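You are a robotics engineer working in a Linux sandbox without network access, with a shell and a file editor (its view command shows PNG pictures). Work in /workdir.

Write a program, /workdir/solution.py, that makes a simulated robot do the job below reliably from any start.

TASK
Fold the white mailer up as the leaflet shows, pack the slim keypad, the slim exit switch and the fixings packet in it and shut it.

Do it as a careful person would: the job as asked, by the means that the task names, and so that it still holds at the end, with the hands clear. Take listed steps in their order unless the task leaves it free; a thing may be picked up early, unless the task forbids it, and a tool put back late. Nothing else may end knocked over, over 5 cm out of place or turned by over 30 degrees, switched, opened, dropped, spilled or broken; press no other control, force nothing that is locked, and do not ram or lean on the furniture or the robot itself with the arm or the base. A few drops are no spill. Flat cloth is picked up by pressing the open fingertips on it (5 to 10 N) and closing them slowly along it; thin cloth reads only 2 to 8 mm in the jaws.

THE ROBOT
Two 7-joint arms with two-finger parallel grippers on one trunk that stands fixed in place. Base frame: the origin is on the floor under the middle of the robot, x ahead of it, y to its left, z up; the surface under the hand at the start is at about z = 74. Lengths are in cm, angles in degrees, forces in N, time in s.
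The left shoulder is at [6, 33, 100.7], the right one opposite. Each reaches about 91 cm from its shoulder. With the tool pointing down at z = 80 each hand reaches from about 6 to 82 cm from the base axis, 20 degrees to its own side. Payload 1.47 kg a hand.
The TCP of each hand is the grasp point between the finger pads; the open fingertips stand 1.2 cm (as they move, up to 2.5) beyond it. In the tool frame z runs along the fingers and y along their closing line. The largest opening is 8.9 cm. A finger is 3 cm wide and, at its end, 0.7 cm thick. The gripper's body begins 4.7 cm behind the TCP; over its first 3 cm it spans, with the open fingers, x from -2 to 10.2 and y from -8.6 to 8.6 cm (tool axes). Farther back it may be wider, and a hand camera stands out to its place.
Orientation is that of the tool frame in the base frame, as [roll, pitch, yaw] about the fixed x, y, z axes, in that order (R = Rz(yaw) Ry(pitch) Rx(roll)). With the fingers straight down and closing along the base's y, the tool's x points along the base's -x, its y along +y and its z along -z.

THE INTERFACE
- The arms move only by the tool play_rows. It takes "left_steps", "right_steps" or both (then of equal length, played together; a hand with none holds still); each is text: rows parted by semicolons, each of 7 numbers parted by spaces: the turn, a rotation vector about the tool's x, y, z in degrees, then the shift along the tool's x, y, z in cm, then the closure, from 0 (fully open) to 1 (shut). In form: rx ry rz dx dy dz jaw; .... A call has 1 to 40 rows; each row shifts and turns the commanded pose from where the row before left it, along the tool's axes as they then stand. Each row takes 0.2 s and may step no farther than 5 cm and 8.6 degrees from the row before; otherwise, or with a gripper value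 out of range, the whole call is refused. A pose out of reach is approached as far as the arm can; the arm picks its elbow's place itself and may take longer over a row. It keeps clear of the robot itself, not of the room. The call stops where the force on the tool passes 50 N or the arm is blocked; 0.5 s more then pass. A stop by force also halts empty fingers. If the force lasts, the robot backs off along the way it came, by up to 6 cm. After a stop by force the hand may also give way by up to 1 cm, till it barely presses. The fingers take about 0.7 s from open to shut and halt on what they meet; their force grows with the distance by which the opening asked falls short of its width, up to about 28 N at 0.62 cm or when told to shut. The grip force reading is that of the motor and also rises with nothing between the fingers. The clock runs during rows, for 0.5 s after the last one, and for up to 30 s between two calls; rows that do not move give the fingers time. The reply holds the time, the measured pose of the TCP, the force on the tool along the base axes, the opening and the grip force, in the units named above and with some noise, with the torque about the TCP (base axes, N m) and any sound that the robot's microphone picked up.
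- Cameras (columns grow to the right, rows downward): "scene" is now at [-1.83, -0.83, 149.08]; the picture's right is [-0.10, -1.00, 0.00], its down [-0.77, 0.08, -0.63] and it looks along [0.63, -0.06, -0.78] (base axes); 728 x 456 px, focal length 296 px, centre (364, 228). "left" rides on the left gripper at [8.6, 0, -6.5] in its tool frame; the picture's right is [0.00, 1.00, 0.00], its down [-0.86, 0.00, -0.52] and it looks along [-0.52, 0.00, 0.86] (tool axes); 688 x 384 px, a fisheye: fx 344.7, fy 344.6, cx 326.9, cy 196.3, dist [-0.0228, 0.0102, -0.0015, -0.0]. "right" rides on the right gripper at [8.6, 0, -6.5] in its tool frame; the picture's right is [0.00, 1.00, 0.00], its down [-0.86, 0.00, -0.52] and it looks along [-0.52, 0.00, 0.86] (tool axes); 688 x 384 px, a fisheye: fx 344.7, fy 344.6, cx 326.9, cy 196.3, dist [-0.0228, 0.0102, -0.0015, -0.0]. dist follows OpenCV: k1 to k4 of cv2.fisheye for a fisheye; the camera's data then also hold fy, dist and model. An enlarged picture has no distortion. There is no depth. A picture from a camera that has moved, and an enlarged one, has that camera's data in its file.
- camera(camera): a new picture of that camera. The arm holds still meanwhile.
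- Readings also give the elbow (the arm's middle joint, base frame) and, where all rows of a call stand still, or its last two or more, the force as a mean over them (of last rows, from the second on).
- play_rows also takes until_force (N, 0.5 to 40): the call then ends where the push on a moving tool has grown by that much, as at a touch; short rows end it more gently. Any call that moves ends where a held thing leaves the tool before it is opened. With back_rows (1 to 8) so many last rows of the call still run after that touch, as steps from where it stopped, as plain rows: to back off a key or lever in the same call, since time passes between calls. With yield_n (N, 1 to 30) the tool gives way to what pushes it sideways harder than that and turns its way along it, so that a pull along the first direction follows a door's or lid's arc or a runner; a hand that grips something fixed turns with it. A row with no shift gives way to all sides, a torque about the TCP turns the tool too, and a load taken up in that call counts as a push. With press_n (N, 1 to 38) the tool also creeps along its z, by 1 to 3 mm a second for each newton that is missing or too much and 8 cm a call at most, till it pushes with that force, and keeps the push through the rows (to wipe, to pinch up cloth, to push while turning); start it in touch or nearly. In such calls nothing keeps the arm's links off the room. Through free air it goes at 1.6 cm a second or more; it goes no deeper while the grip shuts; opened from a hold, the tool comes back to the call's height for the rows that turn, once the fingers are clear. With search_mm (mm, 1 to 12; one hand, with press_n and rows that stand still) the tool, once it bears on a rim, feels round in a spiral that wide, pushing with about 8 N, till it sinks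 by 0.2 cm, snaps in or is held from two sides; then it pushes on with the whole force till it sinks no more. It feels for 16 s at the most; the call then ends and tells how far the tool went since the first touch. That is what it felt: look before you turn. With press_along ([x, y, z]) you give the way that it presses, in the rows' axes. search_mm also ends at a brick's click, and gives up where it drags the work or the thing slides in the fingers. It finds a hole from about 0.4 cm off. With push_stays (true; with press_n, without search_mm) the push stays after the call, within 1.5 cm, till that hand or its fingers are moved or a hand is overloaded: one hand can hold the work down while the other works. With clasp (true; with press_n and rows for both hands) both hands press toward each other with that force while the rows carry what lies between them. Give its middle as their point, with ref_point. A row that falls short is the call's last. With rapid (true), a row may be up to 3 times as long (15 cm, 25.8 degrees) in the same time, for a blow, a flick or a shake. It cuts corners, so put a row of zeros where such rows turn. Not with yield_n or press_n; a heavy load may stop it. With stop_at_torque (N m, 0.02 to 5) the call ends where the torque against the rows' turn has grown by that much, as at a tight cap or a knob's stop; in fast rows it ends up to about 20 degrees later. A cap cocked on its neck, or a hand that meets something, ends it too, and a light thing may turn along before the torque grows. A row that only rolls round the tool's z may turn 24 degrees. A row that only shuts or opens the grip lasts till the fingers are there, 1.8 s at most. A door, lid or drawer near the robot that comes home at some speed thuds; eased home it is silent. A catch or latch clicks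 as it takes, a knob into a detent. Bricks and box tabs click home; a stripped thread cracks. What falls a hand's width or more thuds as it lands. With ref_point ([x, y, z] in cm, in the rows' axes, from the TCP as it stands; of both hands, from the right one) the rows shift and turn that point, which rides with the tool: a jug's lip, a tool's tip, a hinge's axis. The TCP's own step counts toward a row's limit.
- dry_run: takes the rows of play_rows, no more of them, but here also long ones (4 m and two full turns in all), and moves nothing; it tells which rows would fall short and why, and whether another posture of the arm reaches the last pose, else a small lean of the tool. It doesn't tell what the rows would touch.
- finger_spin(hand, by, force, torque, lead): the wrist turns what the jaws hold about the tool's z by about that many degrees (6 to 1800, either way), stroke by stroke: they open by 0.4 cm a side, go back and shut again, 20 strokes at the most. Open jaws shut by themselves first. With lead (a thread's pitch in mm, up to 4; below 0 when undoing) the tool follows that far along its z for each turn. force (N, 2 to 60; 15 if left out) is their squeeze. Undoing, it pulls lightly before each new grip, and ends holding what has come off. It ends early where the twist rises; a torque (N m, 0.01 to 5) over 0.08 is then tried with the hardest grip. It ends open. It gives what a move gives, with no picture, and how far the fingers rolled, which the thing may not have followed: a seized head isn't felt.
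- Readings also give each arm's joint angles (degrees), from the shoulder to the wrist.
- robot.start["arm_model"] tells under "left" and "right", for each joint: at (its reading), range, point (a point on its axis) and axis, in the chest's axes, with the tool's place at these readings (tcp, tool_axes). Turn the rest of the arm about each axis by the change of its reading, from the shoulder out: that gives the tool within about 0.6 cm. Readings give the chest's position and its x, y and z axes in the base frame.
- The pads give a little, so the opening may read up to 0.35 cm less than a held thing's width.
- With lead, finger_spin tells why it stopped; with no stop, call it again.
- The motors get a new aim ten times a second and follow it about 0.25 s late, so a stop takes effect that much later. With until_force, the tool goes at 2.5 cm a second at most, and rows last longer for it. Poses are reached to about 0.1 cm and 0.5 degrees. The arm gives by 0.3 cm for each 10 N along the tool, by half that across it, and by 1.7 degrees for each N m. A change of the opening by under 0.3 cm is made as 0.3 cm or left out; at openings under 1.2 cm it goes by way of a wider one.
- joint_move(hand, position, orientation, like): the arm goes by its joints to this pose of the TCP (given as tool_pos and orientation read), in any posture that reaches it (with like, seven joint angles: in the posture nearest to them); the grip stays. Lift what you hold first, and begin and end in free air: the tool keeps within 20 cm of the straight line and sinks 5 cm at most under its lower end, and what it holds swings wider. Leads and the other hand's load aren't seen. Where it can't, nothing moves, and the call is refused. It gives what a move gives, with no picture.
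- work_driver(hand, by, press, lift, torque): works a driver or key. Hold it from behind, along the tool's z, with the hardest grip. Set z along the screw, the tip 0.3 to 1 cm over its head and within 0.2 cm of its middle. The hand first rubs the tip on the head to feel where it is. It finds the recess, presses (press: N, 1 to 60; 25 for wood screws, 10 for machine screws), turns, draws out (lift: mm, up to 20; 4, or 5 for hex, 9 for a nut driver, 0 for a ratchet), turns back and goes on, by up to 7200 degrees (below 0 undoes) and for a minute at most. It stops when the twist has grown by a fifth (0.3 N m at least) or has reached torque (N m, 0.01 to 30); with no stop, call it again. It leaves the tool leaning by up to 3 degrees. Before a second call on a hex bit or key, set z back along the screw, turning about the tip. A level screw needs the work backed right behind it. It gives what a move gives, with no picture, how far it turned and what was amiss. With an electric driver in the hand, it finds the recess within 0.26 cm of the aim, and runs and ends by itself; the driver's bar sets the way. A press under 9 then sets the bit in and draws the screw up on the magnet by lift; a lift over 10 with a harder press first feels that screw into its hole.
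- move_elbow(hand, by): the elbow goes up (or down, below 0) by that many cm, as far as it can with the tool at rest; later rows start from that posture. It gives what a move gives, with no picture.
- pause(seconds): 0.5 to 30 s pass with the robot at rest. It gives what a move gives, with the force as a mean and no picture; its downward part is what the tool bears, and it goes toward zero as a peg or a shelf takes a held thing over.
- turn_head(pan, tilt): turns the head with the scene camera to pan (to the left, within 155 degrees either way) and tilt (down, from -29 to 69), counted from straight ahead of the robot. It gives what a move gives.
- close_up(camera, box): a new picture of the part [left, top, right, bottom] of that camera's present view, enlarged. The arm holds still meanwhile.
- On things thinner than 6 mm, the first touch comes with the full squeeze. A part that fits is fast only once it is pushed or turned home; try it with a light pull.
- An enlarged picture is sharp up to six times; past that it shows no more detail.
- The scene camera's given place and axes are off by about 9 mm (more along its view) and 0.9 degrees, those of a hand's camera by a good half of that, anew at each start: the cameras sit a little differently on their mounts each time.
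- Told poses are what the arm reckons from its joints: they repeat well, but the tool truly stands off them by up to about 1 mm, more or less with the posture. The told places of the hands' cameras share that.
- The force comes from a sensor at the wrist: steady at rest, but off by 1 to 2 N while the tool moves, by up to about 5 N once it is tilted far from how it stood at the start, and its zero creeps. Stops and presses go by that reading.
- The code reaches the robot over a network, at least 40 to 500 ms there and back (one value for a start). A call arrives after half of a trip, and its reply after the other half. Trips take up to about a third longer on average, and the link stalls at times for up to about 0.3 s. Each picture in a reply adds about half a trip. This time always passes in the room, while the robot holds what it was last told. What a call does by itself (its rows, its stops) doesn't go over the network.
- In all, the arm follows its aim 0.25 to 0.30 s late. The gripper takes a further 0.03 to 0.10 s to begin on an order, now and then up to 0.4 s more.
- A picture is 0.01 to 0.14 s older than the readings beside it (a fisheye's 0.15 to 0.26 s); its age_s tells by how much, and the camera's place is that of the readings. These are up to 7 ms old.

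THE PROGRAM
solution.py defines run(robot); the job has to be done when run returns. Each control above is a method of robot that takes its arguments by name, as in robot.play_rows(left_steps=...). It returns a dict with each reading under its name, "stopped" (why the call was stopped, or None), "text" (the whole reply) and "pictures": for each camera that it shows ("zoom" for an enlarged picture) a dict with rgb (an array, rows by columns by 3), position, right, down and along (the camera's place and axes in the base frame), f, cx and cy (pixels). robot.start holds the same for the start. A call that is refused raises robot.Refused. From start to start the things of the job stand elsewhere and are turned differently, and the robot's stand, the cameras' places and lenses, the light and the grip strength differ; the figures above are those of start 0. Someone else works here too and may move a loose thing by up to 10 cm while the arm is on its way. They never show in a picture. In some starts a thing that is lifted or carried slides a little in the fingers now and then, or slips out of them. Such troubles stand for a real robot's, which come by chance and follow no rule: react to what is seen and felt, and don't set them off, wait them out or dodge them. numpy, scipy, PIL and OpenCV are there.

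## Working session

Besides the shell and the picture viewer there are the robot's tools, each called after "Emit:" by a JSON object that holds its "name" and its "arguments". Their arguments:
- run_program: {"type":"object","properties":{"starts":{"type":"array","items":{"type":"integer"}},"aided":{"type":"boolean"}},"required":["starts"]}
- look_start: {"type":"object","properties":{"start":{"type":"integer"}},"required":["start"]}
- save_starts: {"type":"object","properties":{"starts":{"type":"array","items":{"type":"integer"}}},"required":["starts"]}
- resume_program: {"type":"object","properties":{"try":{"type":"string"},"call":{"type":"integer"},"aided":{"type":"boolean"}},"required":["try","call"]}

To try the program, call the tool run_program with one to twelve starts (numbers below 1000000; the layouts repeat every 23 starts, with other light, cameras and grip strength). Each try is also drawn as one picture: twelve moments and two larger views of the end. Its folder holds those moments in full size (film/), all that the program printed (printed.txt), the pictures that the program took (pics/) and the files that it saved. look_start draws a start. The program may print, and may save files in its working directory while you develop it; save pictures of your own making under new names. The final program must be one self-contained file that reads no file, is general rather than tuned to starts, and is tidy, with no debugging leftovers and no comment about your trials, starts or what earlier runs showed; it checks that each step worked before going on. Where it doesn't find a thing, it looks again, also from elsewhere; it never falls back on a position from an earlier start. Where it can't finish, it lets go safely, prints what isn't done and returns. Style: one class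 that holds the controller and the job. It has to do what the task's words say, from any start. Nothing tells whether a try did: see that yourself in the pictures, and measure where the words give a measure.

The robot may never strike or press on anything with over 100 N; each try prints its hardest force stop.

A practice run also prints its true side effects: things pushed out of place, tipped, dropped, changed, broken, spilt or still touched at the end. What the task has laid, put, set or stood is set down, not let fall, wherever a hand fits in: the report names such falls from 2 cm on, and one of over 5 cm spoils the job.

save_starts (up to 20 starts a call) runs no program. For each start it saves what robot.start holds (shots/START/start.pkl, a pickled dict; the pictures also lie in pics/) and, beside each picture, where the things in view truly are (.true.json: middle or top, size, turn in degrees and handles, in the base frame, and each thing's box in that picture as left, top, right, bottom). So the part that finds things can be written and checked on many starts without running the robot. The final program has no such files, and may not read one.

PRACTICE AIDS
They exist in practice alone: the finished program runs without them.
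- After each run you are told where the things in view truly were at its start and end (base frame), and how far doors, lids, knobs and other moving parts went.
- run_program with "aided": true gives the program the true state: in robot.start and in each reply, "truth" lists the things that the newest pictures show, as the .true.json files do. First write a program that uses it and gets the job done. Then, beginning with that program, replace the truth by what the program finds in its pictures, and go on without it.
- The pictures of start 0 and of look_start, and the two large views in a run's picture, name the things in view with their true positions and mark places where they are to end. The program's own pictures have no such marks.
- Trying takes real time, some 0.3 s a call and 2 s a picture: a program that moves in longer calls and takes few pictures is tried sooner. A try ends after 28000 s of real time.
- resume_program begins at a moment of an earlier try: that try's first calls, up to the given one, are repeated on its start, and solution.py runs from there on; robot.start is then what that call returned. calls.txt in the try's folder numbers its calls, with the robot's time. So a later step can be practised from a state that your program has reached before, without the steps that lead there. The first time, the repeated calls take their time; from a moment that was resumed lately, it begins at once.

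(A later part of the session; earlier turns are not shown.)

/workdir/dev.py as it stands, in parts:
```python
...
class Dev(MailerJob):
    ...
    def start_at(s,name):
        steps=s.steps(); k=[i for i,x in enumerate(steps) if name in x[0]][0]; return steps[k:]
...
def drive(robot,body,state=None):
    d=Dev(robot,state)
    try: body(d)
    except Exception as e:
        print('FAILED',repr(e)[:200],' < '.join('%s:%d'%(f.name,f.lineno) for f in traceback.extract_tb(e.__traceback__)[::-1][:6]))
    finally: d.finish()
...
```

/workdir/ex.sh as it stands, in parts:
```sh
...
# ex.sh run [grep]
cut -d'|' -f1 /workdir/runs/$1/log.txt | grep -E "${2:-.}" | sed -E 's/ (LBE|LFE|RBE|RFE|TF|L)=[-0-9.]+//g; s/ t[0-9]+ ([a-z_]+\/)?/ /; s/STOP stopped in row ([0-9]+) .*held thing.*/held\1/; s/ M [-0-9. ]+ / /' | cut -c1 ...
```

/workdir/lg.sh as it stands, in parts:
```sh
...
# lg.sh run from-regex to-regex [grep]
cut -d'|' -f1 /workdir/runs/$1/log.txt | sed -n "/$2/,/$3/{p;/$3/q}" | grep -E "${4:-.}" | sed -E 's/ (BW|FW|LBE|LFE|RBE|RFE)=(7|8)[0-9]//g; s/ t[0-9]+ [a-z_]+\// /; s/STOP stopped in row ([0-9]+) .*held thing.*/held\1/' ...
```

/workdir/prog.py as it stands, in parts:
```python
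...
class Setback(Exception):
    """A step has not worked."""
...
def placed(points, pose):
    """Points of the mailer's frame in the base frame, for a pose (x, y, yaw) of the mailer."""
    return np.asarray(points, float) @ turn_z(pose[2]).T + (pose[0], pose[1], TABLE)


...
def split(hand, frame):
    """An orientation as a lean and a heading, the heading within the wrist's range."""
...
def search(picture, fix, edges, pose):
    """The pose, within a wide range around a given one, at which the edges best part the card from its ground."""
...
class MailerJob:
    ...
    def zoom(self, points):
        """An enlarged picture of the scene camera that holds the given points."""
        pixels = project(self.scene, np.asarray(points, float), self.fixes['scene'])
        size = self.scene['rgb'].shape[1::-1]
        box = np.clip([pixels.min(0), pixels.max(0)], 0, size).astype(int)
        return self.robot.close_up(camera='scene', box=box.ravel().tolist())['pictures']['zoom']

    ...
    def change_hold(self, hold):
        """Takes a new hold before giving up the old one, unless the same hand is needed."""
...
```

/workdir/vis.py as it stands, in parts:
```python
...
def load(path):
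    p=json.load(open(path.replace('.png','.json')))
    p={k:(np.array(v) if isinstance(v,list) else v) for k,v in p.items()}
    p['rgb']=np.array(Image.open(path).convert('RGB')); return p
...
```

```bash
cd /workdir && cut -d'|' -f1 runs/051_start27/log.txt | sed -n '/STEP raising the right side/,/STEP raising the left side/p' | sed -E 's/ t[0-9]+ ([a-z_]+\/)?/ /; s/STOP stopped in row ([0-9]+) .*held thing.*/held\1/' | grep -v -E 'settle_posture|rise:' | cut -c1-175 | head -75
```

```text
STEP raising the right side @ 205
   SEE raise_side:870 measure  err u 0.03 v -0.06 yaw 0.0
207 transfer:435 R[19.4 -0.1 0.9] F[0.3 -0.6 0.3] w8.88 g0 M 46.1 -8.0 -99.3 BW=76 FW=80 LBE=84 LFE=86 RBE=84 RFE=86 
208 touch:411 R[19.4 -0.1 0.3] F[0.2 -0.8 0.8] w8.88 g0 M 46.1 -8.0 -99.3 BW=76 FW=80 LBE=84 LFE=86 RBE=84 RFE=86 
209 press:418 R[18.5 -0.0 0.2] F[6.7 -1.5 1.4] w8.88 g1 M 46.1 -8.0 -99.3 BW=76 FW=80 LBE=84 LFE=86 RBE=84 RFE=86 
210 swing:762 R[18.2 -0.0 2.4] F[6.3 -1.6 1.4] w8.88 g1 M 46.1 -8.0 -99.4 BW=76 FW=80 LBE=84 LFE=86 RBE=84 RFE=86 RIW=8 RWT=8 
211 swing:762 R[16.7 -0.0 4.9] F[5.0 -1.5 2.4] w8.88 g1 M 46.1 -8.0 -99.4 BW=76 FW=80 LBE=84 LFE=86 RBE=84 RFE=86 RIW=17 RWT=29 
212 wait:340 L[-8.3 2.0 0.2] F[-6.4 -9.0 35.8] w7.73 g19 R[16.6 -0.0 4.9] F[4.6 -1.4 2.3] w8.88 g1 M 46.1 -8.0 -99.4 BW=76 FW=80 LBE=84 LFE=86 RBE=84 RFE=86 RIW=17 RWT=29 
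213 lift_edge:773 R[18.6 -0.1 3.6] F[0.3 -0.8 0.7] w8.88 g0 M 46.1 -8.0 -99.3 BW=76 FW=80 LBE=84 LFE=86 RBE=84 RFE=86 RIW=5 RWT=12 
214 raise_side:873 R[21.3 0.0 4.1] F[0.4 -0.1 -0.3] w8.88 g0 M 46.1 -8.0 -99.4 BW=76 FW=80 LBE=84 LFE=86 RFE=86 RIW=5 RWT=12 
215 raise_side:874 R[17.6 -0.0 4.1] F[0.5 -0.0 -0.2] w8.88 g0 M 46.1 -8.0 -99.3 BW=76 FW=80 LBE=84 LFE=86 RBE=84 RFE=86 RIW=6 RWT=13 
216 raise_side:875 R[7.3 -0.1 12.9] F[1.4 -0.6 0.2] w8.88 g0 M 46.1 -8.0 -99.4 BW=76 LBE=84 LFE=86 RBE=87 RIW=10 ROW=82 RWT=20 
217 wait:340 L[-8.3 2.0 0.2] F[-5.6 -8.7 35.7] w7.73 g19 R[7.3 -0.1 12.9] F[1.2 -0.5 0.3] w8.88 g0 M 46.1 -8.0 -99.4 BW=76 LBE=84 LFE=86 RBE=87 RIW=10 ROW=82 RWT=20 
218 raise_side:877 R[22.1 0.0 9.4] F[0.3 -0.0 0.0] w8.88 g0 M 46.1 -8.0 -99.4 BW=76 FW=80 LBE=84 LFE=86 RIW=6 ROW=44 RWT=13 
219 raise_side:878 R[26.1 3.0 9.4] F[0.3 0.2 -0.1] w8.88 g0 M 46.1 -8.0 -99.4 BW=76 FW=80 LBE=84 LFE=86 RIW=6 RWT=13 
   SEE raise_side:879 measure  err u 0.10 v 0.02 yaw 0.2
   WOOD raise_side:879 1.00
STEP rolling the right side in @ 220
221 back_off:756 L[-8.7 1.8 3.1] F[-0.0 -0.3 -0.7] w6.99 g0 M 46.0 -8.0 -99.4 BW=75 FW=80 LBE=84 LFE=86 RIW=6 RWT=13 held6
222 back_off:756 L[-8.2 2.1 9.9] F[-0.0 0.1 -0.2] w6.99 g0 M 46.0 -8.0 -99.4 BW=75 FW=80 LBE=84 LFE=86 RIW=6 RWT=13 
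223 transfer:435 L[-10.0 0.1 8.5] F[0.0 0.0 -0.2] w4.53 g0 M 46.0 -8.0 -99.4 BW=75 FW=80 LBE=84 LFE=86 RIW=6 RWT=13 
224 pinch:725 L[-9.8 0.1 4.6] F[0.1 -0.2 -0.3] w4.53 g0 M 46.0 -8.0 -99.4 BW=75 FW=80 LBE=84 LFE=86 RIW=6 RWT=13 
225 pinch:727 L[-10.0 0.0 1.3] F[-0.3 -0.6 0.1] w0.28 g25 M 46.0 -8.1 -99.4 BW=75 FW=80 RIW=6 RWT=13 
226 touch:411 L[-10.0 0.1 1.3] F[0.0 -0.3 -0.1] w0.32 g25 M 45.9 -8.1 -99.3 BW=76 FW=81 RIW=6 RWT=13 
227 press:418 L[-9.9 0.2 0.3] F[-7.8 -8.1 26.3] w0.32 g25 M 46.0 -8.1 -99.2 BW=86 RIW=6 RWT=13 
228 roll_side:897 R[25.9 0.1 6.6] F[0.3 -0.1 -0.3] w0.00 g21 M 46.0 -8.2 -99.3 BW=86 RIW=6 RWT=13 
   SEE roll_side:898 measure  err u 0.02 v 0.04 yaw 0.2
   SEE roll_side:899 anchor  err u 0.01 v 0.04 yaw 0.2
230 roll_side:900 R[16.9 0.2 6.4] F[0.4 -0.1 0.1] w0.00 g21 M 46.0 -8.2 -99.3 RBE=84 RIW=6 ROW=44 RWT=13 
231 roll_side:901 R[11.3 -0.0 7.7] F[1.2 -0.4 -0.4] w0.00 g20 M 46.0 -8.2 -99.3 RIW=6 ROW=82 RWT=14 
232 roll_side:902 R[8.8 0.1 6.6] F[4.5 -1.5 13.5] w0.00 g22 M 46.1 -8.2 -99.2 RIW=21 RWT=71 
233 press:418 R[8.8 0.1 6.6] F[4.6 -0.6 10.9] w0.00 g22 M 46.1 -8.2 -99.2 RIW=21 RWT=72 
234 wait:340 L[-9.9 0.2 0.3] F[-6.2 -5.7 24.7] w0.32 g25 R[8.8 0.1 6.5] F[4.4 -0.5 10.0] w0.00 g22 M 46.1 -8.2 -99.2 RIW=20 RWT=74 
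235 roll_side:905 R[9.4 -0.1 7.1] F[-0.0 -1.7 2.0] w6.00 g1 M 46.1 -8.2 -99.2 RIW=15 RWT=69 
236 roll_side:906 R[8.4 -0.0 1.1] F[0.1 0.0 1.9] w4.23 g2 M 46.1 -8.2 -99.3 RIW=72 RWT=73 
237 roll_side:907 R[9.8 -0.0 1.0] F[-1.4 0.2 0.5] w1.52 g5 M 46.1 -8.2 -99.3 RIW=103 RWT=71 
238 roll_side:911 R[10.0 -0.1 1.1] F[-1.5 -1.4 0.4] w0.99 g2 M 46.1 -8.3 -99.2 RIW=110 RWT=69 held6
239 press:418 R[9.8 -0.1 0.3] F[7.2 -8.9 33.8] w1.29 g14 M 46.1 -8.3 -99.2 RIW=108 RWT=68 
240 roll_side:913 R[10.0 -0.1 6.4] F[-1.4 -0.6 4.7] w0.00 g12 M 46.2 -8.3 -99.2 RIW=66 ROW=34 RWT=59 
241 touch:411 R[9.8 0.0 6.5] F[0.2 -1.6 2.2] w0.00 g21 M 46.2 -8.3 -99.3 RIW=73 ROW=38 RWT=51 held1
242 touch:411 R[9.9 -0.0 6.6] F[0.2 -0.7 1.5] w0.00 g20 M 46.2 -8.3 -99.3 RIW=73 ROW=38 RWT=51 
243 press:418 R[9.8 -0.0 6.5] F[-0.1 -2.9 10.7] w0.00 g21 M 46.2 -8.3 -99.3 RIW=73 ROW=39 RWT=51 
244 press:418 R[9.6 -0.0 6.4] F[4.1 -6.4 24.5] w0.00 g21 M 46.2 -8.3 -99.3 RBE=97 RIW=76 ROW=40 RWT=48 
245 roll_side:917 R[9.9 0.0 8.4] F[0.1 -0.6 0.4] w0.00 g21 M 46.2 -8.3 -99.2 RBE=84 RIW=63 ROW=42 RWT=43 
246 transfer:435 R[9.9 -0.2 8.5] F[0.1 -0.8 0.5] w4.53 g0 M 46.2 -8.3 -99.2 RBE=84 RIW=63 ROW=42 RWT=43 
247 pinch:725 R[9.9 -0.2 5.8] F[0.1 -0.9 1.5] w4.53 g0 M 46.2 -8.3 -99.3 RBE=82 RIW=72 ROW=38 RWT=50 
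RETREAT Setback('a side of the box is in the way')
248 back_off:756 R[10.0 -0.2 15.7] F[0.1 -0.7 0.6] w4.53 g0 M 46.2 -8.3 -99.2 BW=86 RIW=63 
249 back_off:756 L[-10.2 0.1 9.1] F[0.1 -0.1 -0.5] w4.49 g0 M 46.1 -8.2 -99.0 FW=84 LBE=84 LFE=86 RIW=63 RWT=43 
252 transfer:435 R[25.8 1.9 26.1] F[0.1 -0.6 0.6] w8.88 g0 M 46.1 -8.2 -99.0 BW=79 FW=84 LBE=84 LFE=86 RIW=63 RWT=43 
254 transfer:435 L[-41.3 -8.9 26.1] F[0.1 -0.3 -0.3] w8.88 g0 M 46.1 -8.2 -99.2 BW=79 FW=84 RBE=82 RFE=86 RIW=63 ROW=41 RWT=43 
256 transfer:435 R[45.1 -5.0 25.0] F[0.2 -0.8 0.5] w8.88 g0 M 46.1 -8.2 -99.1 LBE=84 LFE=86 RFE=86 RIW=63 ROW=41 RWT=43 
257 transfer:435 L[-57.6 -21.3 24.9] F[0.1 -0.1 -0.4] w8.88 g0 M 46.1 -8.2 -99.0 RBE=82 RFE=86 RIW=63 ROW=41 RWT=43 
258 transfer:435 L[-57.6 -21.4 25.0] F[0.1 -0.2 -0.4] w8.88 g0 R[45.2 -5.1 25.0] F[0.2 -0.6 0.7] w8.88 g0 M 46.1 -8.2 -99.0 RBE=82 RFE=86 RIW=63 ROW=41 RWT=43 
   SEE find_again:1056 measure  err u 0.06 v -0.01 yaw 0.2
261 transfer:435 L[-10.0 0.1 8.3] F[-0.0 -0.4 -0.3] w4.49 g0 M 46.1 -8.2 -99.0 BW=79 FW=84 LBE=84 LFE=86 RFE=86 
262 pinch:725 L[-9.9 -0.1 4.5] F[0.0 -0.3 -0.3] w4.49 g0 M 46.1 -8.2 -99.0 BW=79 FW=84 LBE=84 LFE=86 RFE=86 
263 pinch:727 L[-10.0 -0.0 1.4] F[-0.0 -0.5 -0.5] w0.32 g25 M 46.1 -8.3 -99.0 BW=79 FW=84 RBE=82 RFE=86 
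264 touch:411 L[-10.0 -0.1 1.3] F[0.2 -0.3 -0.4] w0.32 g25 M 46.1 -8.3 -99.0 BW=80 FW=84 RBE=82 RFE=86 
265 press:418 L[-9.9 -0.0 0.3] F[-6.8 -6.9 26.5] w0.32 g25 M 46.2 -8.4 -99.0 RBE=86 
266 roll_side:897 R[25.9 -0.1 6.5] F[0.0 -0.1 0.2] w0.00 g20 M 46.2 -8.4 -98.9 RIW=63 RWT=43 
   SEE roll_side:898 measure  err u 0.08 v 0.07 yaw 0.3
   SEE roll_side:899 anchor  err u 0.08 v 0.07 yaw 0.3
268 roll_side:900 R[17.1 0.1 6.4] F[0.3 -0.3 0.4] w0.00 g20 M 46.2 -8.5 -98.8 RBE=86 RIW=63 ROW=41 RWT=43 
269 roll_side:901 R[11.1 0.1 7.7] F[0.1 0.0 0.2] w0.00 g20 M 46.2 -8.5 -98.8 RBE=86 RIW=63 ROW=41 RWT=43 
270 roll_side:902 R[8.8 0.0 6.5] F[2.6 -2.5 10.2] w0.00 g20 M 46.3 -8.5 -98.7 RIW=74 ROW=51 RWT=46 
271 press:418 R[8.8 0.0 6.5] F[1.4 -2.4 10.0] w0.00 g21 M 46.3 -8.5 -98.7 RIW=76 ROW=52 RWT=45 
272 wait:340 L[-10.0 -0.0 0.3] F[-4.6 -4.5 24.7] w0.32 g25 R[8.8 0.1 6.5] F[0.5 -2.1 9.7] w0.00 g21 M 46.3 -8.5 -98.8 RIW=76 ROW=52 RWT=45 
273 roll_side:905 R[9.4 -0.1 6.9] F[0.1 -0.7 0.9] w5.96 g0 M 46.3 -8.5 -98.8 RBE=87 RIW=63 ROW=48 RWT=43 
274 roll_side:906 R[9.4 0.1 5.3] F[0.2 -0.3 1.2] w6.05 g1 M 46.5 -8.5 -98.6 RBE=86 RIW=13 ROW=40 RWT=103 STOP stopped in row 11 (right hand): the force on the tool passed its 
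RETREAT Setback('stopped in row 11 (right hand): the force on the tool passed its limit at 56 N (the readings are from after the stop); the commanded pose is 
275 back_off:756 R[9.0 0.1 15.1] F[-0.0 -0.4 0.8] w4.55 g0 M 46.5 -8.4 -98.7 RIW=7 
276 back_off:756 L[-10.0 -0.2 10.4] F[0.1 0.0 -0.6] w4.49 g0 M 46.5 -8.4 -98.7 LBE=84 LFE=86 RBE=84 RIW=7 RWT=69 
279 transfer:435 R[25.6 1.5 25.9] F[0.2 -0.8 0.8] w8.88 g0 M 46.5 -8.4 -99.0 BW=80 FW=84 LBE=84 LFE=86 RIW=7 ROW=49 RWT=69 
281 transfer:435 L[-41.6 -8.8 25.9] F[0.2 -0.1 -0.5] w8.83 g0 M 46.5 -8.4 -98.7 BW=80 FW=84 RBE=84 RFE=86 RIW=7 ROW=49 RWT=69 
```

```bash
cd /workdir && cut -d'|' -f1 runs/051_start42/log.txt | sed -n '/STEP rolling the right side/,/STEP raising the left side/p' | sed -E 's/ t[0-9]+ ([a-z_]+\/)?/ /; s/STOP stopped in row ([0-9]+) .*held thing.*/held\1/' | grep -v -E 'settle_posture|rise:' | cut -c1-175 | head -40
```

```text
STEP rolling the right side in @ 268
269 back_off:756 L[-8.5 1.9 3.1] F[0.7 -0.0 -0.4] w6.84 g0 M 46.5 -5.7 -104.0 BW=75 FW=81 LBE=84 LFE=86 RIW=15 RWT=5 held6
270 back_off:756 L[-8.1 2.1 9.8] F[0.9 -0.2 -0.2] w6.84 g0 M 46.5 -5.7 -104.0 BW=75 FW=81 LBE=84 LFE=86 RIW=15 RWT=5 
271 transfer:435 L[-9.8 0.2 8.6] F[0.6 -0.0 0.0] w4.45 g0 M 46.5 -5.7 -104.0 BW=75 FW=81 LBE=84 LFE=86 RIW=15 RWT=5 
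272 pinch:725 L[-9.8 0.1 4.5] F[0.5 -0.3 -0.3] w4.45 g0 M 46.5 -5.7 -104.0 BW=75 FW=81 LBE=84 LFE=86 RIW=15 RWT=5 
273 pinch:727 L[-10.0 0.1 1.4] F[0.5 -0.4 0.1] w0.31 g19 M 46.5 -5.9 -103.9 BW=75 FW=81 RIW=15 RWT=5 
274 touch:411 L[-10.0 0.2 1.3] F[0.4 -0.5 -0.3] w0.31 g19 M 46.5 -5.9 -103.7 BW=76 FW=82 RIW=15 RWT=5 
275 press:418 L[-9.9 0.2 0.3] F[-6.4 -8.4 26.2] w0.31 g19 M 46.6 -5.9 -103.9 BW=86 RIW=15 RWT=5 
276 roll_side:897 R[26.0 -0.1 6.5] F[0.3 0.5 0.3] w0.00 g10 M 46.6 -6.0 -103.9 BW=86 RIW=15 RWT=5 
   SEE roll_side:898 measure  err u 0.12 v -0.02 yaw -0.0
   SEE roll_side:899 anchor  err u 0.04 v -0.02 yaw -0.0
278 roll_side:900 R[17.0 0.0 6.5] F[0.6 0.1 0.0] w0.00 g17 M 46.6 -6.0 -103.9 RBE=84 RIW=15 ROW=45 RWT=5 
279 roll_side:901 R[11.3 -0.1 7.7] F[0.8 0.5 0.7] w0.00 g17 M 46.6 -6.0 -103.9 RIW=16 ROW=83 RWT=5 
280 roll_side:902 R[8.8 0.1 6.6] F[2.8 0.1 11.3] w0.00 g16 M 46.6 -6.0 -103.9 RIW=26 RWT=68 
281 press:418 R[8.8 0.1 6.5] F[2.4 0.4 11.1] w0.00 g16 M 46.6 -6.0 -103.9 RIW=26 RWT=68 
282 wait:340 L[-9.9 0.3 0.3] F[-4.0 -5.9 24.4] w0.31 g19 R[8.8 0.1 6.4] F[2.9 0.4 9.4] w0.00 g17 M 46.6 -6.0 -104.0 RIW=26 RWT=73 
283 roll_side:905 R[9.4 -0.1 7.1] F[-0.3 0.9 1.1] w6.01 g0 M 46.6 -6.0 -104.0 RIW=22 RWT=64 
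284 roll_side:906 R[8.4 -0.1 1.1] F[-1.3 0.2 0.3] w4.21 g1 M 46.6 -6.0 -104.0 RIW=74 RWT=73 
285 roll_side:907 R[9.8 -0.2 1.1] F[0.5 0.5 0.1] w1.43 g2 M 46.7 -6.1 -104.0 RIW=106 RWT=68 
286 roll_side:911 R[10.0 -0.1 1.1] F[-0.4 -1.6 0.9] w0.91 g2 M 46.7 -6.1 -104.0 RIW=112 RWT=68 
287 press:418 R[10.0 0.0 0.5] F[-1.5 1.3 -2.2] w0.91 g2 M 46.7 -6.1 -103.9 BW=86 RIW=112 RWT=68 held3
288 press:418 R[9.9 0.0 0.2] F[9.8 -3.9 32.1] w1.33 g12 M 46.7 -6.1 -104.1 BW=86 RIW=112 RWT=68 
289 roll_side:913 R[9.8 -0.1 6.4] F[-0.4 -1.0 12.7] w0.00 g18 M 46.7 -6.1 -104.1 RIW=76 ROW=43 RWT=46 
290 touch:411 R[9.8 -0.2 6.5] F[-0.8 0.3 2.4] w0.00 g18 M 46.7 -6.1 -104.1 RIW=76 ROW=43 RWT=46 
291 press:418 R[9.9 -0.2 6.4] F[-0.9 -1.2 11.1] w0.00 g17 M 46.7 -6.1 -104.1 RIW=76 ROW=43 RWT=46 
292 press:418 R[9.8 -0.1 6.4] F[2.5 -4.5 24.3] w0.00 g18 M 46.7 -6.1 -104.1 RBE=93 RIW=77 ROW=44 RWT=45 
293 roll_side:917 R[10.1 -0.1 8.3] F[-0.2 0.6 -0.4] w0.00 g18 M 46.7 -6.1 -104.1 RBE=84 RIW=66 ROW=43 RWT=42 
294 transfer:435 R[9.9 -0.1 8.5] F[-0.0 0.8 -0.2] w4.45 g0 M 46.7 -6.1 -104.1 RBE=84 RIW=66 ROW=43 RWT=42 
295 pinch:725 R[10.0 -0.1 5.8] F[0.0 0.6 0.2] w4.47 g0 M 46.7 -6.1 -104.2 RBE=82 RIW=75 ROW=39 RWT=48 
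RETREAT Setback('a side of the box is in the way')
296 back_off:756 R[9.9 -0.1 15.7] F[-0.7 0.7 -0.3] w4.45 g0 M 46.7 -6.1 -104.0 BW=87 RIW=66 
297 back_off:756 L[-10.1 0.1 9.0] F[0.6 0.0 -0.2] w4.47 g0 M 46.6 -6.0 -104.0 FW=84 LBE=84 LFE=86 RIW=66 RWT=42 
300 transfer:435 R[27.9 4.2 26.0] F[-0.3 0.8 -0.2] w8.89 g0 M 46.6 -6.0 -104.0 BW=80 FW=84 LBE=84 LFE=86 RIW=66 RWT=42 
302 transfer:435 L[-38.1 -12.3 26.0] F[0.7 0.2 0.0] w8.89 g0 M 46.6 -6.0 -104.1 BW=80 RBE=82 RFE=86 RIW=66 ROW=41 RWT=42 
304 transfer:435 R[47.7 -1.1 24.9] F[-0.3 0.7 0.1] w8.89 g0 M 46.6 -6.0 -104.0 LBE=84 LFE=86 RIW=66 ROW=41 RWT=42 
305 transfer:435 L[-53.2 -26.3 24.9] F[0.5 0.4 -0.4] w8.89 g0 M 46.6 -6.0 -104.0 RBE=82 RFE=86 RIW=66 ROW=41 RWT=42 
306 transfer:435 L[-53.2 -26.2 25.0] F[0.9 0.0 -0.6] w8.89 g0 R[47.7 -1.2 25.1] F[-0.2 0.6 -0.2] w8.89 g0 M 46.6 -6.0 -104.0 RBE=82 RFE=86 RIW=66 ROW=41 RWT=42 
   SEE find_again:1056 measure  err u 0.12 v 0.04 yaw 0.0
309 transfer:435 L[-9.8 -0.0 8.6] F[0.3 -0.0 -0.4] w4.52 g0 M 46.6 -6.0 -104.0 BW=80 FW=84 LBE=84 LFE=86 RFE=86 
310 pinch:725 L[-9.9 -0.0 4.5] F[0.8 -0.0 0.0] w4.52 g0 M 46.6 -6.0 -104.0 BW=80 FW=84 LBE=84 LFE=86 RFE=86 
```

```bash
cd /workdir && for s in 26 29; do cut -d'|' -f1 runs/051_start$s/log.txt | sed -n '/STEP rolling the right side/,/STEP packing the key/p' | sed -E 's/ t[0-9]+ ([a-z_]+\/)?/ /; s/STOP stopped in row ([0-9]+) .*held thing.*/held\1/; s/ (BW|FW|LBE|LFE|RBE|RFE)=(7|8)[0-9]//g; s/ M [-0-9. ]+ / /' | grep -E 'roll_side:9(0[2-9]|1)|press|wait|STEP|touch' | cut -c1-175 ; done
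```

```text
STEP rolling the right side in @ 218
224 touch:411 L[-9.9 -0.1 1.4] F[-0.1 -0.0 -0.1] w0.28 g23 RIW=7 RWT=13 
225 press:418 L[-9.9 0.0 0.3] F[-7.2 -6.0 26.3] w0.28 g23 RIW=7 RWT=13 
230 roll_side:902 R[8.8 0.0 6.3] F[0.7 -1.6 6.7] w0.00 g21 RIW=12 RWT=87 
231 press:418 R[8.8 0.0 6.0] F[1.4 -2.2 11.2] w0.00 g21 RIW=12 RWT=99 
232 wait:340 L[-9.9 0.1 0.3] F[-6.1 -4.7 25.2] w0.28 g23 R[8.8 0.0 6.0] F[1.2 -2.1 10.8] w0.00 g21 RIW=12 RWT=99 
233 roll_side:905 R[9.5 -0.2 7.0] F[0.3 -1.1 0.9] w6.04 g1 RIW=9 ROW=86 RWT=79 
234 roll_side:906 R[8.5 -0.1 1.2] F[-1.2 -1.2 1.2] w4.28 g0 RIW=48 RWT=98 
235 roll_side:907 R[9.7 -0.1 1.1] F[-3.2 -0.6 0.5] w1.64 g8 RIW=99 RWT=73 
236 roll_side:911 R[10.0 -0.2 1.1] F[-2.2 -2.5 2.6] w0.92 g11 RIW=109 RWT=71 
237 press:418 R[10.0 -0.0 0.4] F[-0.2 -0.4 -0.6] w0.92 g2 RIW=98 RWT=82 heard: click, click held5
238 press:418 R[9.9 -0.0 0.2] F[7.5 -7.2 30.1] w1.20 g9 RIW=98 RWT=82 
239 roll_side:913 R[10.0 -0.3 6.4] F[2.9 -4.0 11.1] w0.00 g20 RIW=95 RWT=85 
240 touch:411 R[10.0 -0.2 6.4] F[-0.3 -1.3 1.5] w0.00 g19 RWT=87 
241 press:418 R[9.9 -0.2 6.4] F[1.5 -4.0 11.7] w0.00 g20 RWT=87 
242 press:418 R[9.9 -0.2 6.3] F[3.1 -7.7 24.0] w0.00 g20 RWT=93 
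243 roll_side:917 R[10.1 -0.2 8.2] F[0.3 -1.0 0.6] w0.00 g19 RIW=87 
STEP raising the left side @ 245
249 touch:411 R[10.1 -0.1 1.3] F[-3.1 -0.3 0.4] w0.92 g26 
250 press:418 R[10.0 -0.1 1.3] F[4.4 -7.2 26.4] w0.92 g26 
254 touch:411 L[-19.2 -0.1 0.3] F[0.0 0.0 -0.2] w8.88 g0 
255 press:418 L[-18.5 -0.0 0.3] F[-7.7 -1.5 2.4] w8.92 g0 
258 wait:340 L[-16.5 -0.1 4.9] F[-4.8 -1.3 2.7] w8.92 g0 R[10.0 -0.2 1.2] F[4.9 -7.6 27.4] w0.92 g26 LIW=27 LWT=21 
263 wait:340 L[-7.0 -0.2 13.0] F[-0.8 -0.2 0.9] w8.88 g1 R[10.0 -0.1 1.1] F[2.8 -5.5 25.6] w0.92 g26 LIW=18 LOW=83 LWT=15 
STEP rolling the left side in @ 266
271 roll_side:902 L[-8.6 -0.1 6.4] F[-1.4 -0.7 5.3] w0.00 g17 LIW=18 LWT=80 
272 press:418 L[-8.5 -0.1 5.9] F[-0.3 -0.8 8.0] w0.00 g18 LIW=18 LWT=99 
273 wait:340 L[-8.5 -0.1 5.9] F[-0.4 -0.7 7.8] w0.00 g18 R[10.0 -0.1 1.1] F[2.2 -3.6 24.3] w0.92 g26 LIW=18 LWT=99 
274 roll_side:905 L[-9.6 -0.2 7.0] F[-0.1 0.5 0.6] w6.04 g0 LIW=15 LOW=79 LWT=80 
275 roll_side:906 L[-8.4 -0.3 1.0] F[0.7 0.2 0.7] w4.28 g1 LIW=48 LWT=98 
276 roll_side:907 L[-9.7 -0.1 1.1] F[1.6 -1.6 1.8] w1.64 g10 LIW=99 LWT=74 
277 roll_side:911 L[-10.0 -0.2 1.1] F[0.8 0.7 -0.1] w0.92 g16 LIW=106 LWT=74 
278 press:418 L[-9.9 -0.1 0.2] F[-8.7 -8.6 31.9] w1.20 g9 LIW=98 LWT=82 heard: click, click 
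279 roll_side:913 L[-10.1 -0.1 6.4] F[-5.1 -2.3 15.4] w0.00 g21 LIW=94 LWT=85 
280 touch:411 L[-10.1 -0.1 6.4] F[-0.9 1.0 1.2] w0.00 g20 
281 press:418 L[-10.0 -0.2 6.4] F[-2.9 -1.6 12.2] w0.00 g20 
282 press:418 L[-10.0 -0.1 6.4] F[-7.8 -5.7 25.5] w0.00 g20 
283 roll_side:917 L[-10.2 -0.2 8.1] F[0.1 0.4 0.2] w0.00 g20 RWT=93 
STEP packing the keypad @ 285
STEP rolling the right side in @ 198
204 touch:411 L[-10.0 -0.0 1.3] F[-0.3 0.2 0.7] w0.32 g25 RIW=14 RWT=6 
205 press:418 L[-9.9 0.1 0.2] F[-8.4 -5.4 24.9] w0.32 g25 RIW=14 RWT=6 
210 roll_side:902 R[8.7 -0.1 6.4] F[-0.0 -0.9 7.8] w0.00 g23 RIW=22 RWT=80 
211 press:418 R[8.7 -0.0 6.0] F[-0.4 -1.0 7.7] w0.00 g23 RIW=21 RWT=97 
212 wait:340 L[-9.9 0.0 0.2] F[-6.0 -3.5 24.9] w0.32 g24 R[8.7 -0.0 6.0] F[-0.7 -0.6 7.6] w0.00 g23 RIW=21 RWT=99 
213 roll_side:905 R[9.6 -0.1 7.1] F[-0.4 -0.6 1.6] w6.05 g0 RIW=17 ROW=80 RWT=77 
214 roll_side:906 R[8.5 -0.0 1.1] F[-1.5 -0.7 1.5] w4.21 g0 RIW=49 RWT=98 
215 roll_side:907 R[9.6 0.0 1.1] F[-3.6 -0.8 2.0] w1.67 g11 RIW=97 RWT=74 
216 roll_side:911 R[10.1 -0.0 1.1] F[-1.8 -2.1 0.0] w0.97 g4 RIW=99 RWT=81 heard: click, click held3
217 roll_side:911 R[10.1 0.0 1.1] F[2.0 -1.2 0.3] w0.97 g5 RIW=99 RWT=81 
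218 press:418 R[10.0 0.2 0.2] F[9.2 -9.2 31.9] w1.08 g8 RIW=98 RWT=82 
219 roll_side:913 R[9.9 -0.1 6.4] F[0.2 -3.8 12.6] w0.00 g22 RIW=94 RWT=85 
220 touch:411 R[9.9 -0.1 6.4] F[0.2 -1.0 2.2] w0.00 g23 
221 press:418 R[9.8 -0.1 6.4] F[1.1 -3.2 12.1] w0.00 g22 
222 press:418 R[9.8 -0.1 6.3] F[3.1 -7.0 25.2] w0.00 g22 RIW=86 RWT=94 
223 roll_side:917 R[10.0 -0.2 8.3] F[-0.8 -0.9 0.7] w0.00 g23 RIW=86 RWT=93 
STEP raising the left side @ 225
229 touch:411 R[10.0 0.1 1.3] F[-0.4 -0.2 1.0] w0.92 g28 RIW=87 RWT=93 
230 press:418 R[10.0 0.2 1.3] F[6.5 -7.8 26.5] w0.92 g28 RIW=87 RWT=93 
234 touch:411 L[-19.4 -0.2 0.2] F[-0.2 0.4 0.7] w8.88 g0 RIW=87 RWT=93 
235 press:418 L[-18.6 -0.1 0.1] F[-7.3 -0.6 2.6] w8.88 g1 RIW=87 RWT=93 
238 wait:340 L[-16.6 -0.1 4.8] F[-4.8 -0.1 2.6] w8.88 g1 R[10.0 0.1 1.2] F[4.2 -8.0 24.9] w0.92 g28 LIW=16 LWT=31 RIW=87 RWT=93 
243 wait:340 L[-7.1 -0.2 12.9] F[-4.2 1.6 1.5] w8.88 g0 R[10.0 0.1 1.1] F[4.0 -6.1 25.7] w0.92 g28 LIW=9 LOW=82 LWT=23 RIW=87 RWT=94 
STEP rolling the left side in @ 246
251 roll_side:902 L[-8.7 0.1 6.4] F[-1.0 1.2 5.8] w0.00 g22 LIW=10 LWT=82 RIW=87 RWT=94 
252 press:418 L[-8.7 0.1 5.9] F[-1.7 0.6 8.4] w0.00 g22 LIW=10 LWT=99 RIW=87 RWT=94 
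253 wait:340 L[-8.7 0.1 5.9] F[-1.4 0.8 8.2] w0.00 g23 R[10.0 0.2 1.0] F[4.1 -4.4 26.8] w0.92 g28 LIW=10 LWT=99 RIW=87 RWT=94 
254 roll_side:905 L[-9.5 -0.1 6.9] F[-0.1 0.7 1.6] w6.05 g0 LIW=7 LOW=86 LWT=82 RIW=87 RWT=94 
255 roll_side:906 L[-8.5 -0.0 1.2] F[-0.1 0.6 2.1] w4.24 g1 LIW=47 LWT=99 RIW=87 RWT=94 
256 roll_side:907 L[-9.7 -0.0 1.2] F[0.7 0.1 3.0] w1.89 g15 LWT=78 RIW=87 RWT=94 
257 roll_side:911 L[-10.0 -0.0 1.1] F[0.4 1.1 3.1] w0.92 g17 LIW=101 LWT=80 RIW=87 RWT=94 
258 press:418 L[-9.9 0.0 0.1] F[-9.8 -5.5 33.9] w1.19 g10 LIW=100 LWT=80 RIW=87 RWT=94 heard: click, click 
259 roll_side:913 L[-9.9 -0.1 6.3] F[-1.7 -2.4 12.9] w0.00 g22 LIW=95 LWT=85 RIW=87 RWT=94 
260 touch:411 L[-9.9 -0.1 6.4] F[0.2 1.1 1.6] w0.00 g20 RIW=87 RWT=94 
261 press:418 L[-9.9 -0.2 6.3] F[-0.8 -1.9 12.3] w0.00 g22 RIW=87 RWT=94 
262 press:418 L[-9.9 -0.2 6.3] F[-5.9 -5.4 25.6] w0.00 g21 LIW=86 LWT=94 RIW=87 RWT=94 
263 roll_side:917 L[-10.1 -0.1 8.1] F[-0.3 0.3 0.4] w0.00 g20 LIW=86 LWT=94 RIW=87 RWT=94 
STEP packing the keypad @ 265
```

```bash
cd /workdir && for s in 26 29 27 42; do echo $s; cut -d'|' -f1 runs/051_start$s/log.txt | sed -n '/STEP rolling the right side/,/roll_side:913/{p;/roll_side:913/q}' | sed -E 's/ t[0-9]+ ([a-z_]+\/)?/ /; s/STOP stopped in row ([0-9]+) .*held thing.*/held\1/;' | grep -E 'roll_side:9(0[0-9]|1)|press|wait' | sed -E 's/ [LR]\[.* M [-0-9. ]+ / /' | cut -c1-175 | tr '\n' ';' ; echo; done; ls runs/051_start27/pics | head -80 | tr '\n' ' '; ls runs/051_start27/film | tr '\n' ' '
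```

```text
26
225 press:418 BW=86 RIW=7 RWT=13 ;228 roll_side:900 RBE=83 RFE=85 RIW=7 ROW=44 RWT=13 ;229 roll_side:901 RIW=7 ROW=82 RWT=14 ;230 roll_side:902 RIW=12 RWT=87 ;231 press:418 RIW=12 RWT=99 ;232 wait:340 RIW=12 RWT=99 ;233 roll_side:905 RIW=9 ROW=86 RWT=79 ;234 roll_side:906 RIW=48 RWT=98 ;235 roll_side:907 RIW=99 RWT=73 ;236 roll_side:911 RIW=109 RWT=71 ;237 press:418 RIW=98 RWT=82 heard: click, click held5;238 press:418 RIW=98 RWT=82 ;239 roll_side:913 RIW=95 RWT=85 ;
29
205 press:418 BW=87 RIW=14 RWT=6 ;208 roll_side:900 RBE=84 RFE=86 RIW=14 ROW=44 RWT=6 ;209 roll_side:901 RIW=14 ROW=83 RWT=7 ;210 roll_side:902 RIW=22 RWT=80 ;211 press:418 RIW=21 RWT=97 ;212 wait:340 RIW=21 RWT=99 ;213 roll_side:905 RIW=17 ROW=80 RWT=77 ;214 roll_side:906 BW=87 RIW=49 RWT=98 ;215 roll_side:907 RIW=97 RWT=74 ;216 roll_side:911 RIW=99 RWT=81 heard: click, click held3;217 roll_side:911 RIW=99 RWT=81 ;218 press:418 RIW=98 RWT=82 ;219 roll_side:913 RIW=94 RWT=85 ;
27
227 press:418 BW=86 RIW=6 RWT=13 ;230 roll_side:900 RBE=84 RIW=6 ROW=44 RWT=13 ;231 roll_side:901 RIW=6 ROW=82 RWT=14 ;232 roll_side:902 RIW=21 RWT=71 ;233 press:418 RIW=21 RWT=72 ;234 wait:340 RIW=20 RWT=74 ;235 roll_side:905 RIW=15 RWT=69 ;236 roll_side:906 RIW=72 RWT=73 ;237 roll_side:907 RIW=103 RWT=71 ;238 roll_side:911 RIW=110 RWT=69 held6;239 press:418 RIW=108 RWT=68 ;240 roll_side:913 RIW=66 ROW=34 RWT=59 ;
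42
275 press:418 BW=86 RIW=15 RWT=5 ;278 roll_side:900 RBE=84 RIW=15 ROW=45 RWT=5 ;279 roll_side:901 RIW=16 ROW=83 RWT=5 ;280 roll_side:902 RIW=26 RWT=68 ;281 press:418 RIW=26 RWT=68 ;282 wait:340 RIW=26 RWT=73 ;283 roll_side:905 RIW=22 RWT=64 ;284 roll_side:906 RIW=74 RWT=73 ;285 roll_side:907 RIW=106 RWT=68 ;286 roll_side:911 RIW=112 RWT=68 ;287 press:418 BW=86 RIW=112 RWT=68 held3;288 press:418 BW=86 RIW=112 RWT=68 ;289 roll_side:913 RIW=76 ROW=43 RWT=46 ;
000_left.json 000_left.png 000_right.json 000_right.png 000_scene.json 000_scene.png 008_zoom.json 008_zoom.png 011_zoom.json 011_zoom.png 015_right.json 015_right.png 028_zoom.json 028_zoom.png 030_zoom.json 030_zoom.png 041_zoom.json 041_zoom.png 043_zoom.json 043_zoom.png 054_zoom.json 054_zoom.png 056_zoom.json 056_zoom.png 059_zoom.json 059_zoom.png 062_left.json 062_left.png 066_left.json 066_left.png 070_left.json 070_left.png 073_left.json 073_left.png 078_right.json 078_right.png 082_right.json 082_right.png 086_right.json 086_right.png 089_right.json 089_right.png 093_zoom.json 093_zoom.png 095_zoom.json 095_zoom.png 106_zoom.json 106_zoom.png 110_zoom.json 110_zoom.png 128_zoom.json 128_zoom.png 133_zoom.json 133_zoom.png 147_zoom.json 147_zoom.png 152_zoom.json 152_zoom.png 160_zoom.json 160_zoom.png 174_zoom.json 174_zoom.png 175_zoom.json 175_zoom.png 178_zoom.json 178_zoom.png 182_zoom.json 182_zoom.png 191_zoom.json 191_zoom.png 193_zoom.json 193_zoom.png 204_zoom.json 204_zoom.png 216_zoom.json 216_zoom.png 224_zoom.json 224_zoom.png 235_zoom.json 235_zoom.png 00_0s.png 01_25s.png 02_71s.png 03_100s.png 04_158s.png 05_208s.png 06_300s.png 07_394s.png 08_551s.png 09_698s.png 10_909s.png 11_959s.png 
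```

```bash
cd /workdir && cat > solution.py <<'E'
import sys; sys.path.insert(0,'/workdir')
from dev import *
def body(d):
    d.exact=1
    st=d.start_at('rolling the right')[0]
    d.change_hold(st[1])
    w=d.wait
    def wait(t):
        w(t)
        if t==12:
            d.zoom(placed([(u,v,z) for u in (2,14) for v in (-8,8) for z in (0,8)],d.pose)); d.robot.camera(camera='left'); raise Setback('stop')
    d.wait=wait
    st[2](*st[3:])
def run(robot): drive(robot,body,('051_start27',220))
E
grep -n -E '^ *(2[0-9][0-9])[ .:]' runs/051_start27/calls.txt | sed -n '18,24p' | cut -c1-120
```

```text
217:217 585.2 s pause
218:218 588.0 s play_rows
219:219 589.0 s play_rows
220:220 589.2 s close_up
221:221 591.0 s play_rows
222:222 592.5 s play_rows
223:223 594.4 s play_rows
```

Emit:
{"name": "resume_program", "arguments": {"try": "051_start27", "call": 219, "aided": true}}

```text
start 27: the program ran to its end; ended at 628 s after 16 calls; force stops 0; side effects: mb box is still touched; mb box left front ear is still touched; mb box left back ear is still touched; mb box right inner is still touched; mb box left side is still touched; picture: runs/052_start27/film.png
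truly, at the start (base frame, cm): white mailer middle [52.4, -5.8, 74.1], turned -53.0 degrees; slim keypad middle [65.2, 32.7, 74.8], turned -139.0 degrees; white mailer inside top [52.7, -5.6, 74.3], turned -53.0 degrees; slim exit switch middle [53.7, -42.8, 74.8], turned 80.0 degrees; fixings packet middle [68.8, -33.7, 74.8], turned -17.0 degrees; white mailer left inner wall middle [40.3, 10.2, 74.1], turned to 0.0 degrees (shut 90.0, open 0.0); white mailer left wall top middle [42.3, 7.6, 74.1], turned to 0.0 degrees (shut 90.0, open 0.0); white mailer left back ear middle [52.0, 9.8, 74.1], turned to 0.0 degrees (shut 90.0, open 0.0); white mailer left outer wall middle [44.3, 4.9, 74.1], turned to 0.0 degrees (shut 90.0, open 0.0); white mailer left lid wing middle [60.1, 14.4, 74.1], turned to 0.0 degrees (shut 90.0, open 0.0); white mailer left front ear middle [37.5, -1.1, 74.1], turned to -0.0 degrees (shut 90.0, open 0.0); white mailer right front ear middle [52.8, -21.5, 74.1], turned to -0.0 degrees (shut 90.0, open 0.0); white mailer back wall middle [59.8, -0.3, 74.1], turned to -0.0 degrees (shut 90.0, open 0.0); white mailer front wall middle [45.1, -11.4, 74.1], turned to 0.0 degrees (shut 90.0, open 0.0); white mailer lid middle [67.0, 5.2, 74.1], turned to -0.0 degrees (shut 90.0, open 0.0); white mailer right outer wall middle [60.5, -16.5, 74.1], turned to 0.0 degrees (shut 90.0, open 0.0)
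truly, at the end (base frame, cm): white mailer middle [46.0, -8.2, 74.1], turned -99.0 degrees; slim keypad middle [65.2, 32.7, 74.8], turned -139.0 degrees; white mailer inside top [46.4, -8.2, 74.3], turned -99.0 degrees; slim exit switch middle [53.7, -42.8, 74.8], turned 80.0 degrees; fixings packet middle [67.4, -40.3, 74.8], turned 90.0 degrees; white mailer right wall top middle [44.4, -18.1, 80.4], turned to 74.2 degrees (shut 90.0, open 0.0); white mailer right inner wall middle [44.9, -14.8, 80.3], turned to 19.0 degrees (shut 90.0, open 0.0); white mailer left back ear middle [51.2, 1.1, 77.2], turned to 91.0 degrees (shut 90.0, open 0.0); white mailer left front ear middle [44.4, 2.2, 77.0], turned to 90.9 degrees (shut 90.0, open 0.0); white mailer left outer wall middle [48.2, 5.1, 74.2], turned to 0.0 degrees (shut 90.0, open 0.0); white mailer right outer wall middle [44.4, -18.4, 77.2], turned to 89.4 degrees (shut 90.0, open 0.0); white mailer right back ear middle [47.9, -18.6, 77.2], turned to 89.5 degrees (shut 90.0, open 0.0); white mailer right front ear middle [41.1, -17.5, 77.0], turned to 89.5 degrees (shut 90.0, open 0.0); white mailer left wall top middle [48.8, 8.4, 74.2], turned to 0.2 degrees (shut 90.0, open 0.0); white mailer right lid wing middle [50.9, -20.6, 86.3], turned to 0.0 degrees (shut 90.0, open 0.0); white mailer left inner wall middle [49.3, 11.7, 74.2], turned to 0.2 degrees (shut 90.0, open 0.0)
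truly, parts that move: white mailer left inner wall turns from 90 (shut) to 0 (open) degrees: 0 at the start, 0 to 2.1 on the way, 0.2 at the end; white mailer left wall top turns from 90 (shut) to 0 (open) degrees: 0 at the start, -0.1 to 1.1 on the way, 0.2 at the end; white mailer left back ear turns from 90 (shut) to 0 (open) degrees: 0 at the start, -3.9 to 142.4 on the way, 91 at the end; white mailer left outer wall turns from 90 (shut) to 0 (open) degrees: 0 at the start, -4.2 to 0 on the way, 0 at the end; white mailer left lid wing turns from 90 (shut) to 0 (open) degrees: 0 at the start, 0 to 0.1 on the way, 0.1 at the end; white mailer left front ear turns from 90 (shut) to 0 (open) degrees: -0 at the start, -11 to 145.2 on the way, 90.9 at the end; white mailer right front ear turns from 90 (shut) to 0 (open) degrees: -0 at the start, -11 to 145.8 on the way, 89.5 at the end; white mailer back wall turns from 90 (shut) to 0 (open) degrees: -0 at the start, -0 to 127.9 on the way, 86.8 at the end
FAILED Setback('stop') wait:11 < roll_side:904 < body:13 < drive:110
```

```bash
cd /workdir && cut -d'|' -f1 runs/052_start27/log.txt | cut -c1-230 | tail -9; ls runs/052_start27/pics
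```

```text
226 t603 hold_side/press:418 L[-9.9 0.2 0.3] F[-6.9 -8.2 26.4] w0.32 g25 M 46.0 -8.1 -99.3 BW=86.8 FW=91.4 LBE=90.9 LFE=90.9 L=0.6 RIW=6.2 RWT=13.3 
227 t605 roll_side:897 R[26.0 0.1 6.5] F[0.3 -0.1 -0.3] w0.00 g23 M 46.0 -8.1 -99.3 BW=86.8 FW=91.5 LBE=90.9 LFE=90.9 L=0.6 RIW=6.2 RWT=13.3 
   SEE roll_side:898 measure  err u 0.09 v 0.02 yaw 0.2
   SEE roll_side:899 anchor  err u 0.09 v 0.02 yaw 0.2
229 t606 roll_side:900 R[17.0 0.1 6.5] F[0.5 -0.2 0.0] w0.00 g23 M 46.0 -8.1 -99.2 LBE=90.9 LFE=90.9 RBE=84.2 RFE=87.9 RIW=6.2 ROW=44.8 RWT=13.3 
230 t608 roll_side:901 R[11.3 0.1 7.8] F[1.3 -0.4 -0.2] w0.00 g23 M 46.0 -8.1 -99.3 LBE=90.9 LFE=90.9 RBE=88.7 RFE=89.3 RIW=6.2 ROW=82.4 RWT=14.0 
231 t614 roll_side:902 R[8.9 0.1 6.6] F[4.7 -2.9 13.9] w0.00 g22 M 46.0 -8.1 -99.3 LBE=90.9 LFE=90.9 RBE=89.7 RFE=89.7 RIW=21.3 ROW=90.1 RWT=70.8 
232 t615 roll_side/press:418 R[8.9 0.1 6.6] F[5.0 -2.3 11.4] w0.00 g22 M 46.0 -8.1 -99.3 LBE=90.9 LFE=90.9 RBE=89.6 RFE=89.6 RIW=19.9 ROW=89.7 RWT=72.5 
233 t628 roll_side/wait:340 L[-10.0 0.2 0.3] F[-5.9 -6.5 25.2] w0.32 g25 R[8.8 0.1 6.5] F[4.4 -1.7 9.5] w0.00 g22 M 46.0 -8.2 -99.4 LBE=91.0 LFE=90.9 RBE=89.5 RFE=89.5 RIW=19.0 ROW=89.4 RWT=74.2 
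262_scene.json
262_scene.png
270_zoom.json
270_zoom.png
277_zoom.json
277_zoom.png
278_left.json
278_left.png
```

```bash
cd /workdir && python -c "
import cv2,numpy as np
a=cv2.imread('runs/052_start27/pics/277_zoom.png'); b=cv2.imread('runs/052_start27/pics/278_left.png')
a=cv2.resize(a,(int(a.shape[1]*500/a.shape[0]),500)); b=cv2.resize(b,(int(b.shape[1]*500/b.shape[0]),500))
cv2.imwrite('pics/s.png',np.hstack([a,b]))" && python - <<'E'
import json
T=json.load(open('/workdir/shots/0/pics/000_scene.true.json'))
T=T if isinstance(T,list) else T.get('things',T)
for t in T: print(t['name'],t.get('size'))
E
```

```text
white mailer [20.6, 12.3, 0.3]
slim keypad [4.4, 9.6, 1.7]
white mailer inside [16.2, 9.6]
slim exit switch [4.2, 8.6, 1.6]
fixings packet [4.6, 7.0, 1.6]
white mailer right inner wall None
white mailer right wall top None
white mailer right outer wall None
white mailer right front ear None
white mailer right back ear None
white mailer front wall None
white mailer right lid wing None
white mailer left front ear None
white mailer back wall None
white mailer left outer wall None
white mailer left wall top None
```

View /workdir/pics/s.png

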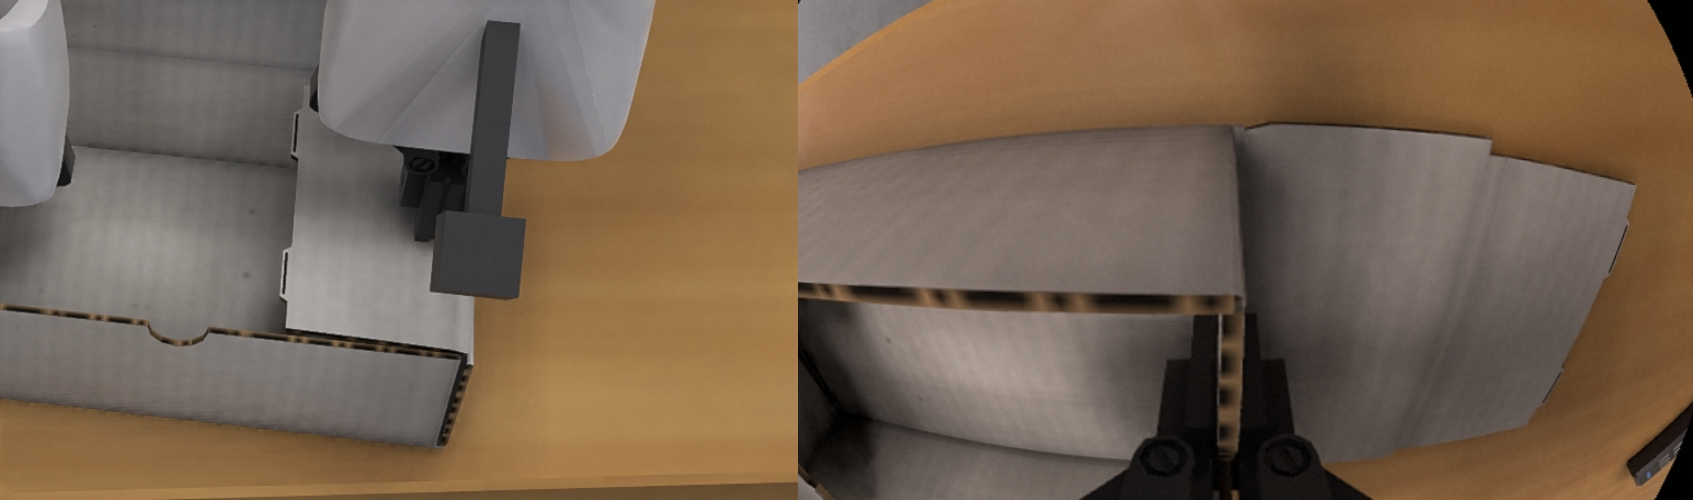

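```bash
cd /workdir && python - <<'E'
import glob,re
for d in sorted(glob.glob('runs/04[0-3]*')+glob.glob('runs/051*')+glob.glob('runs/03[5-9]*')):
    try: L=[l.split('|')[0] for l in open(d+'/log.txt')]
    except: continue
    k=[i for i,l in enumerate(L) if 'STEP rolling the right' in l]
    if not k: continue
    seg=L[k[0]:k[0]+30]
    def g(l,n):
        m=re.search(r' %s=([-\d.]+)'%n,l); return m.group(1) if m else '~90'
    pre=[l for l in L[k[0]-14:k[0]+4] if 'FW=' in l and 'BW=' in l]
    pin=[l for l in seg if 'pinch' in l]
    pr=[l for l in seg if 'hold_side/press' in l]
    rl=[l for l in seg if 'roll_side/wait' in l or 'roll_side/press' in l]
    if not(pre and pr): continue
    print(d[5:],'rest',g(pre[-1],'FW'),g(pre[-1],'BW'),'pinch',re.search(r'L\[(.*?)\]',pin[-1]).group(1) if pin else '','held',g(pr[0],'FW'),g(pr[0],'BW'),'roll',[(g(l,'RIW'),g(l,'RWT')) for l in rl[:2]],'click' if any('click' in l for l in seg) else '')
E
```

```text
043_start1 rest 77 76 pinch -10.0 -0.1 1.7 held ~90 ~90 roll [] 
043_start14 rest 78 76 pinch -10.1 -0.1 1.6 held ~90 ~90 roll [] 
043_start17 rest 78 76 pinch -10.0 0.0 1.7 held ~90 ~90 roll [] 
043_start19 rest 77 76 pinch -10.1 -0.1 1.7 held ~90 ~90 roll [] 
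043_start2 rest 78 75 pinch -10.1 -0.0 1.7 held ~90 ~90 roll [] 
043_start9 rest 77 76 pinch -10.0 -0.2 1.7 held ~90 ~90 roll [] 
051_start25 rest 74 76 pinch -10.1 -0.3 1.5 held 86 ~90 roll [('18', '99'), ('18', '99')] click
051_start26 rest 76 75 pinch -10.0 -0.0 1.4 held ~90 86 roll [('12', '99'), ('12', '99')] clickTraceback (most recent call last):
  File "<stdin>", line 15, in <module>
AttributeError: 'NoneType' object has no attribute 'group'
```

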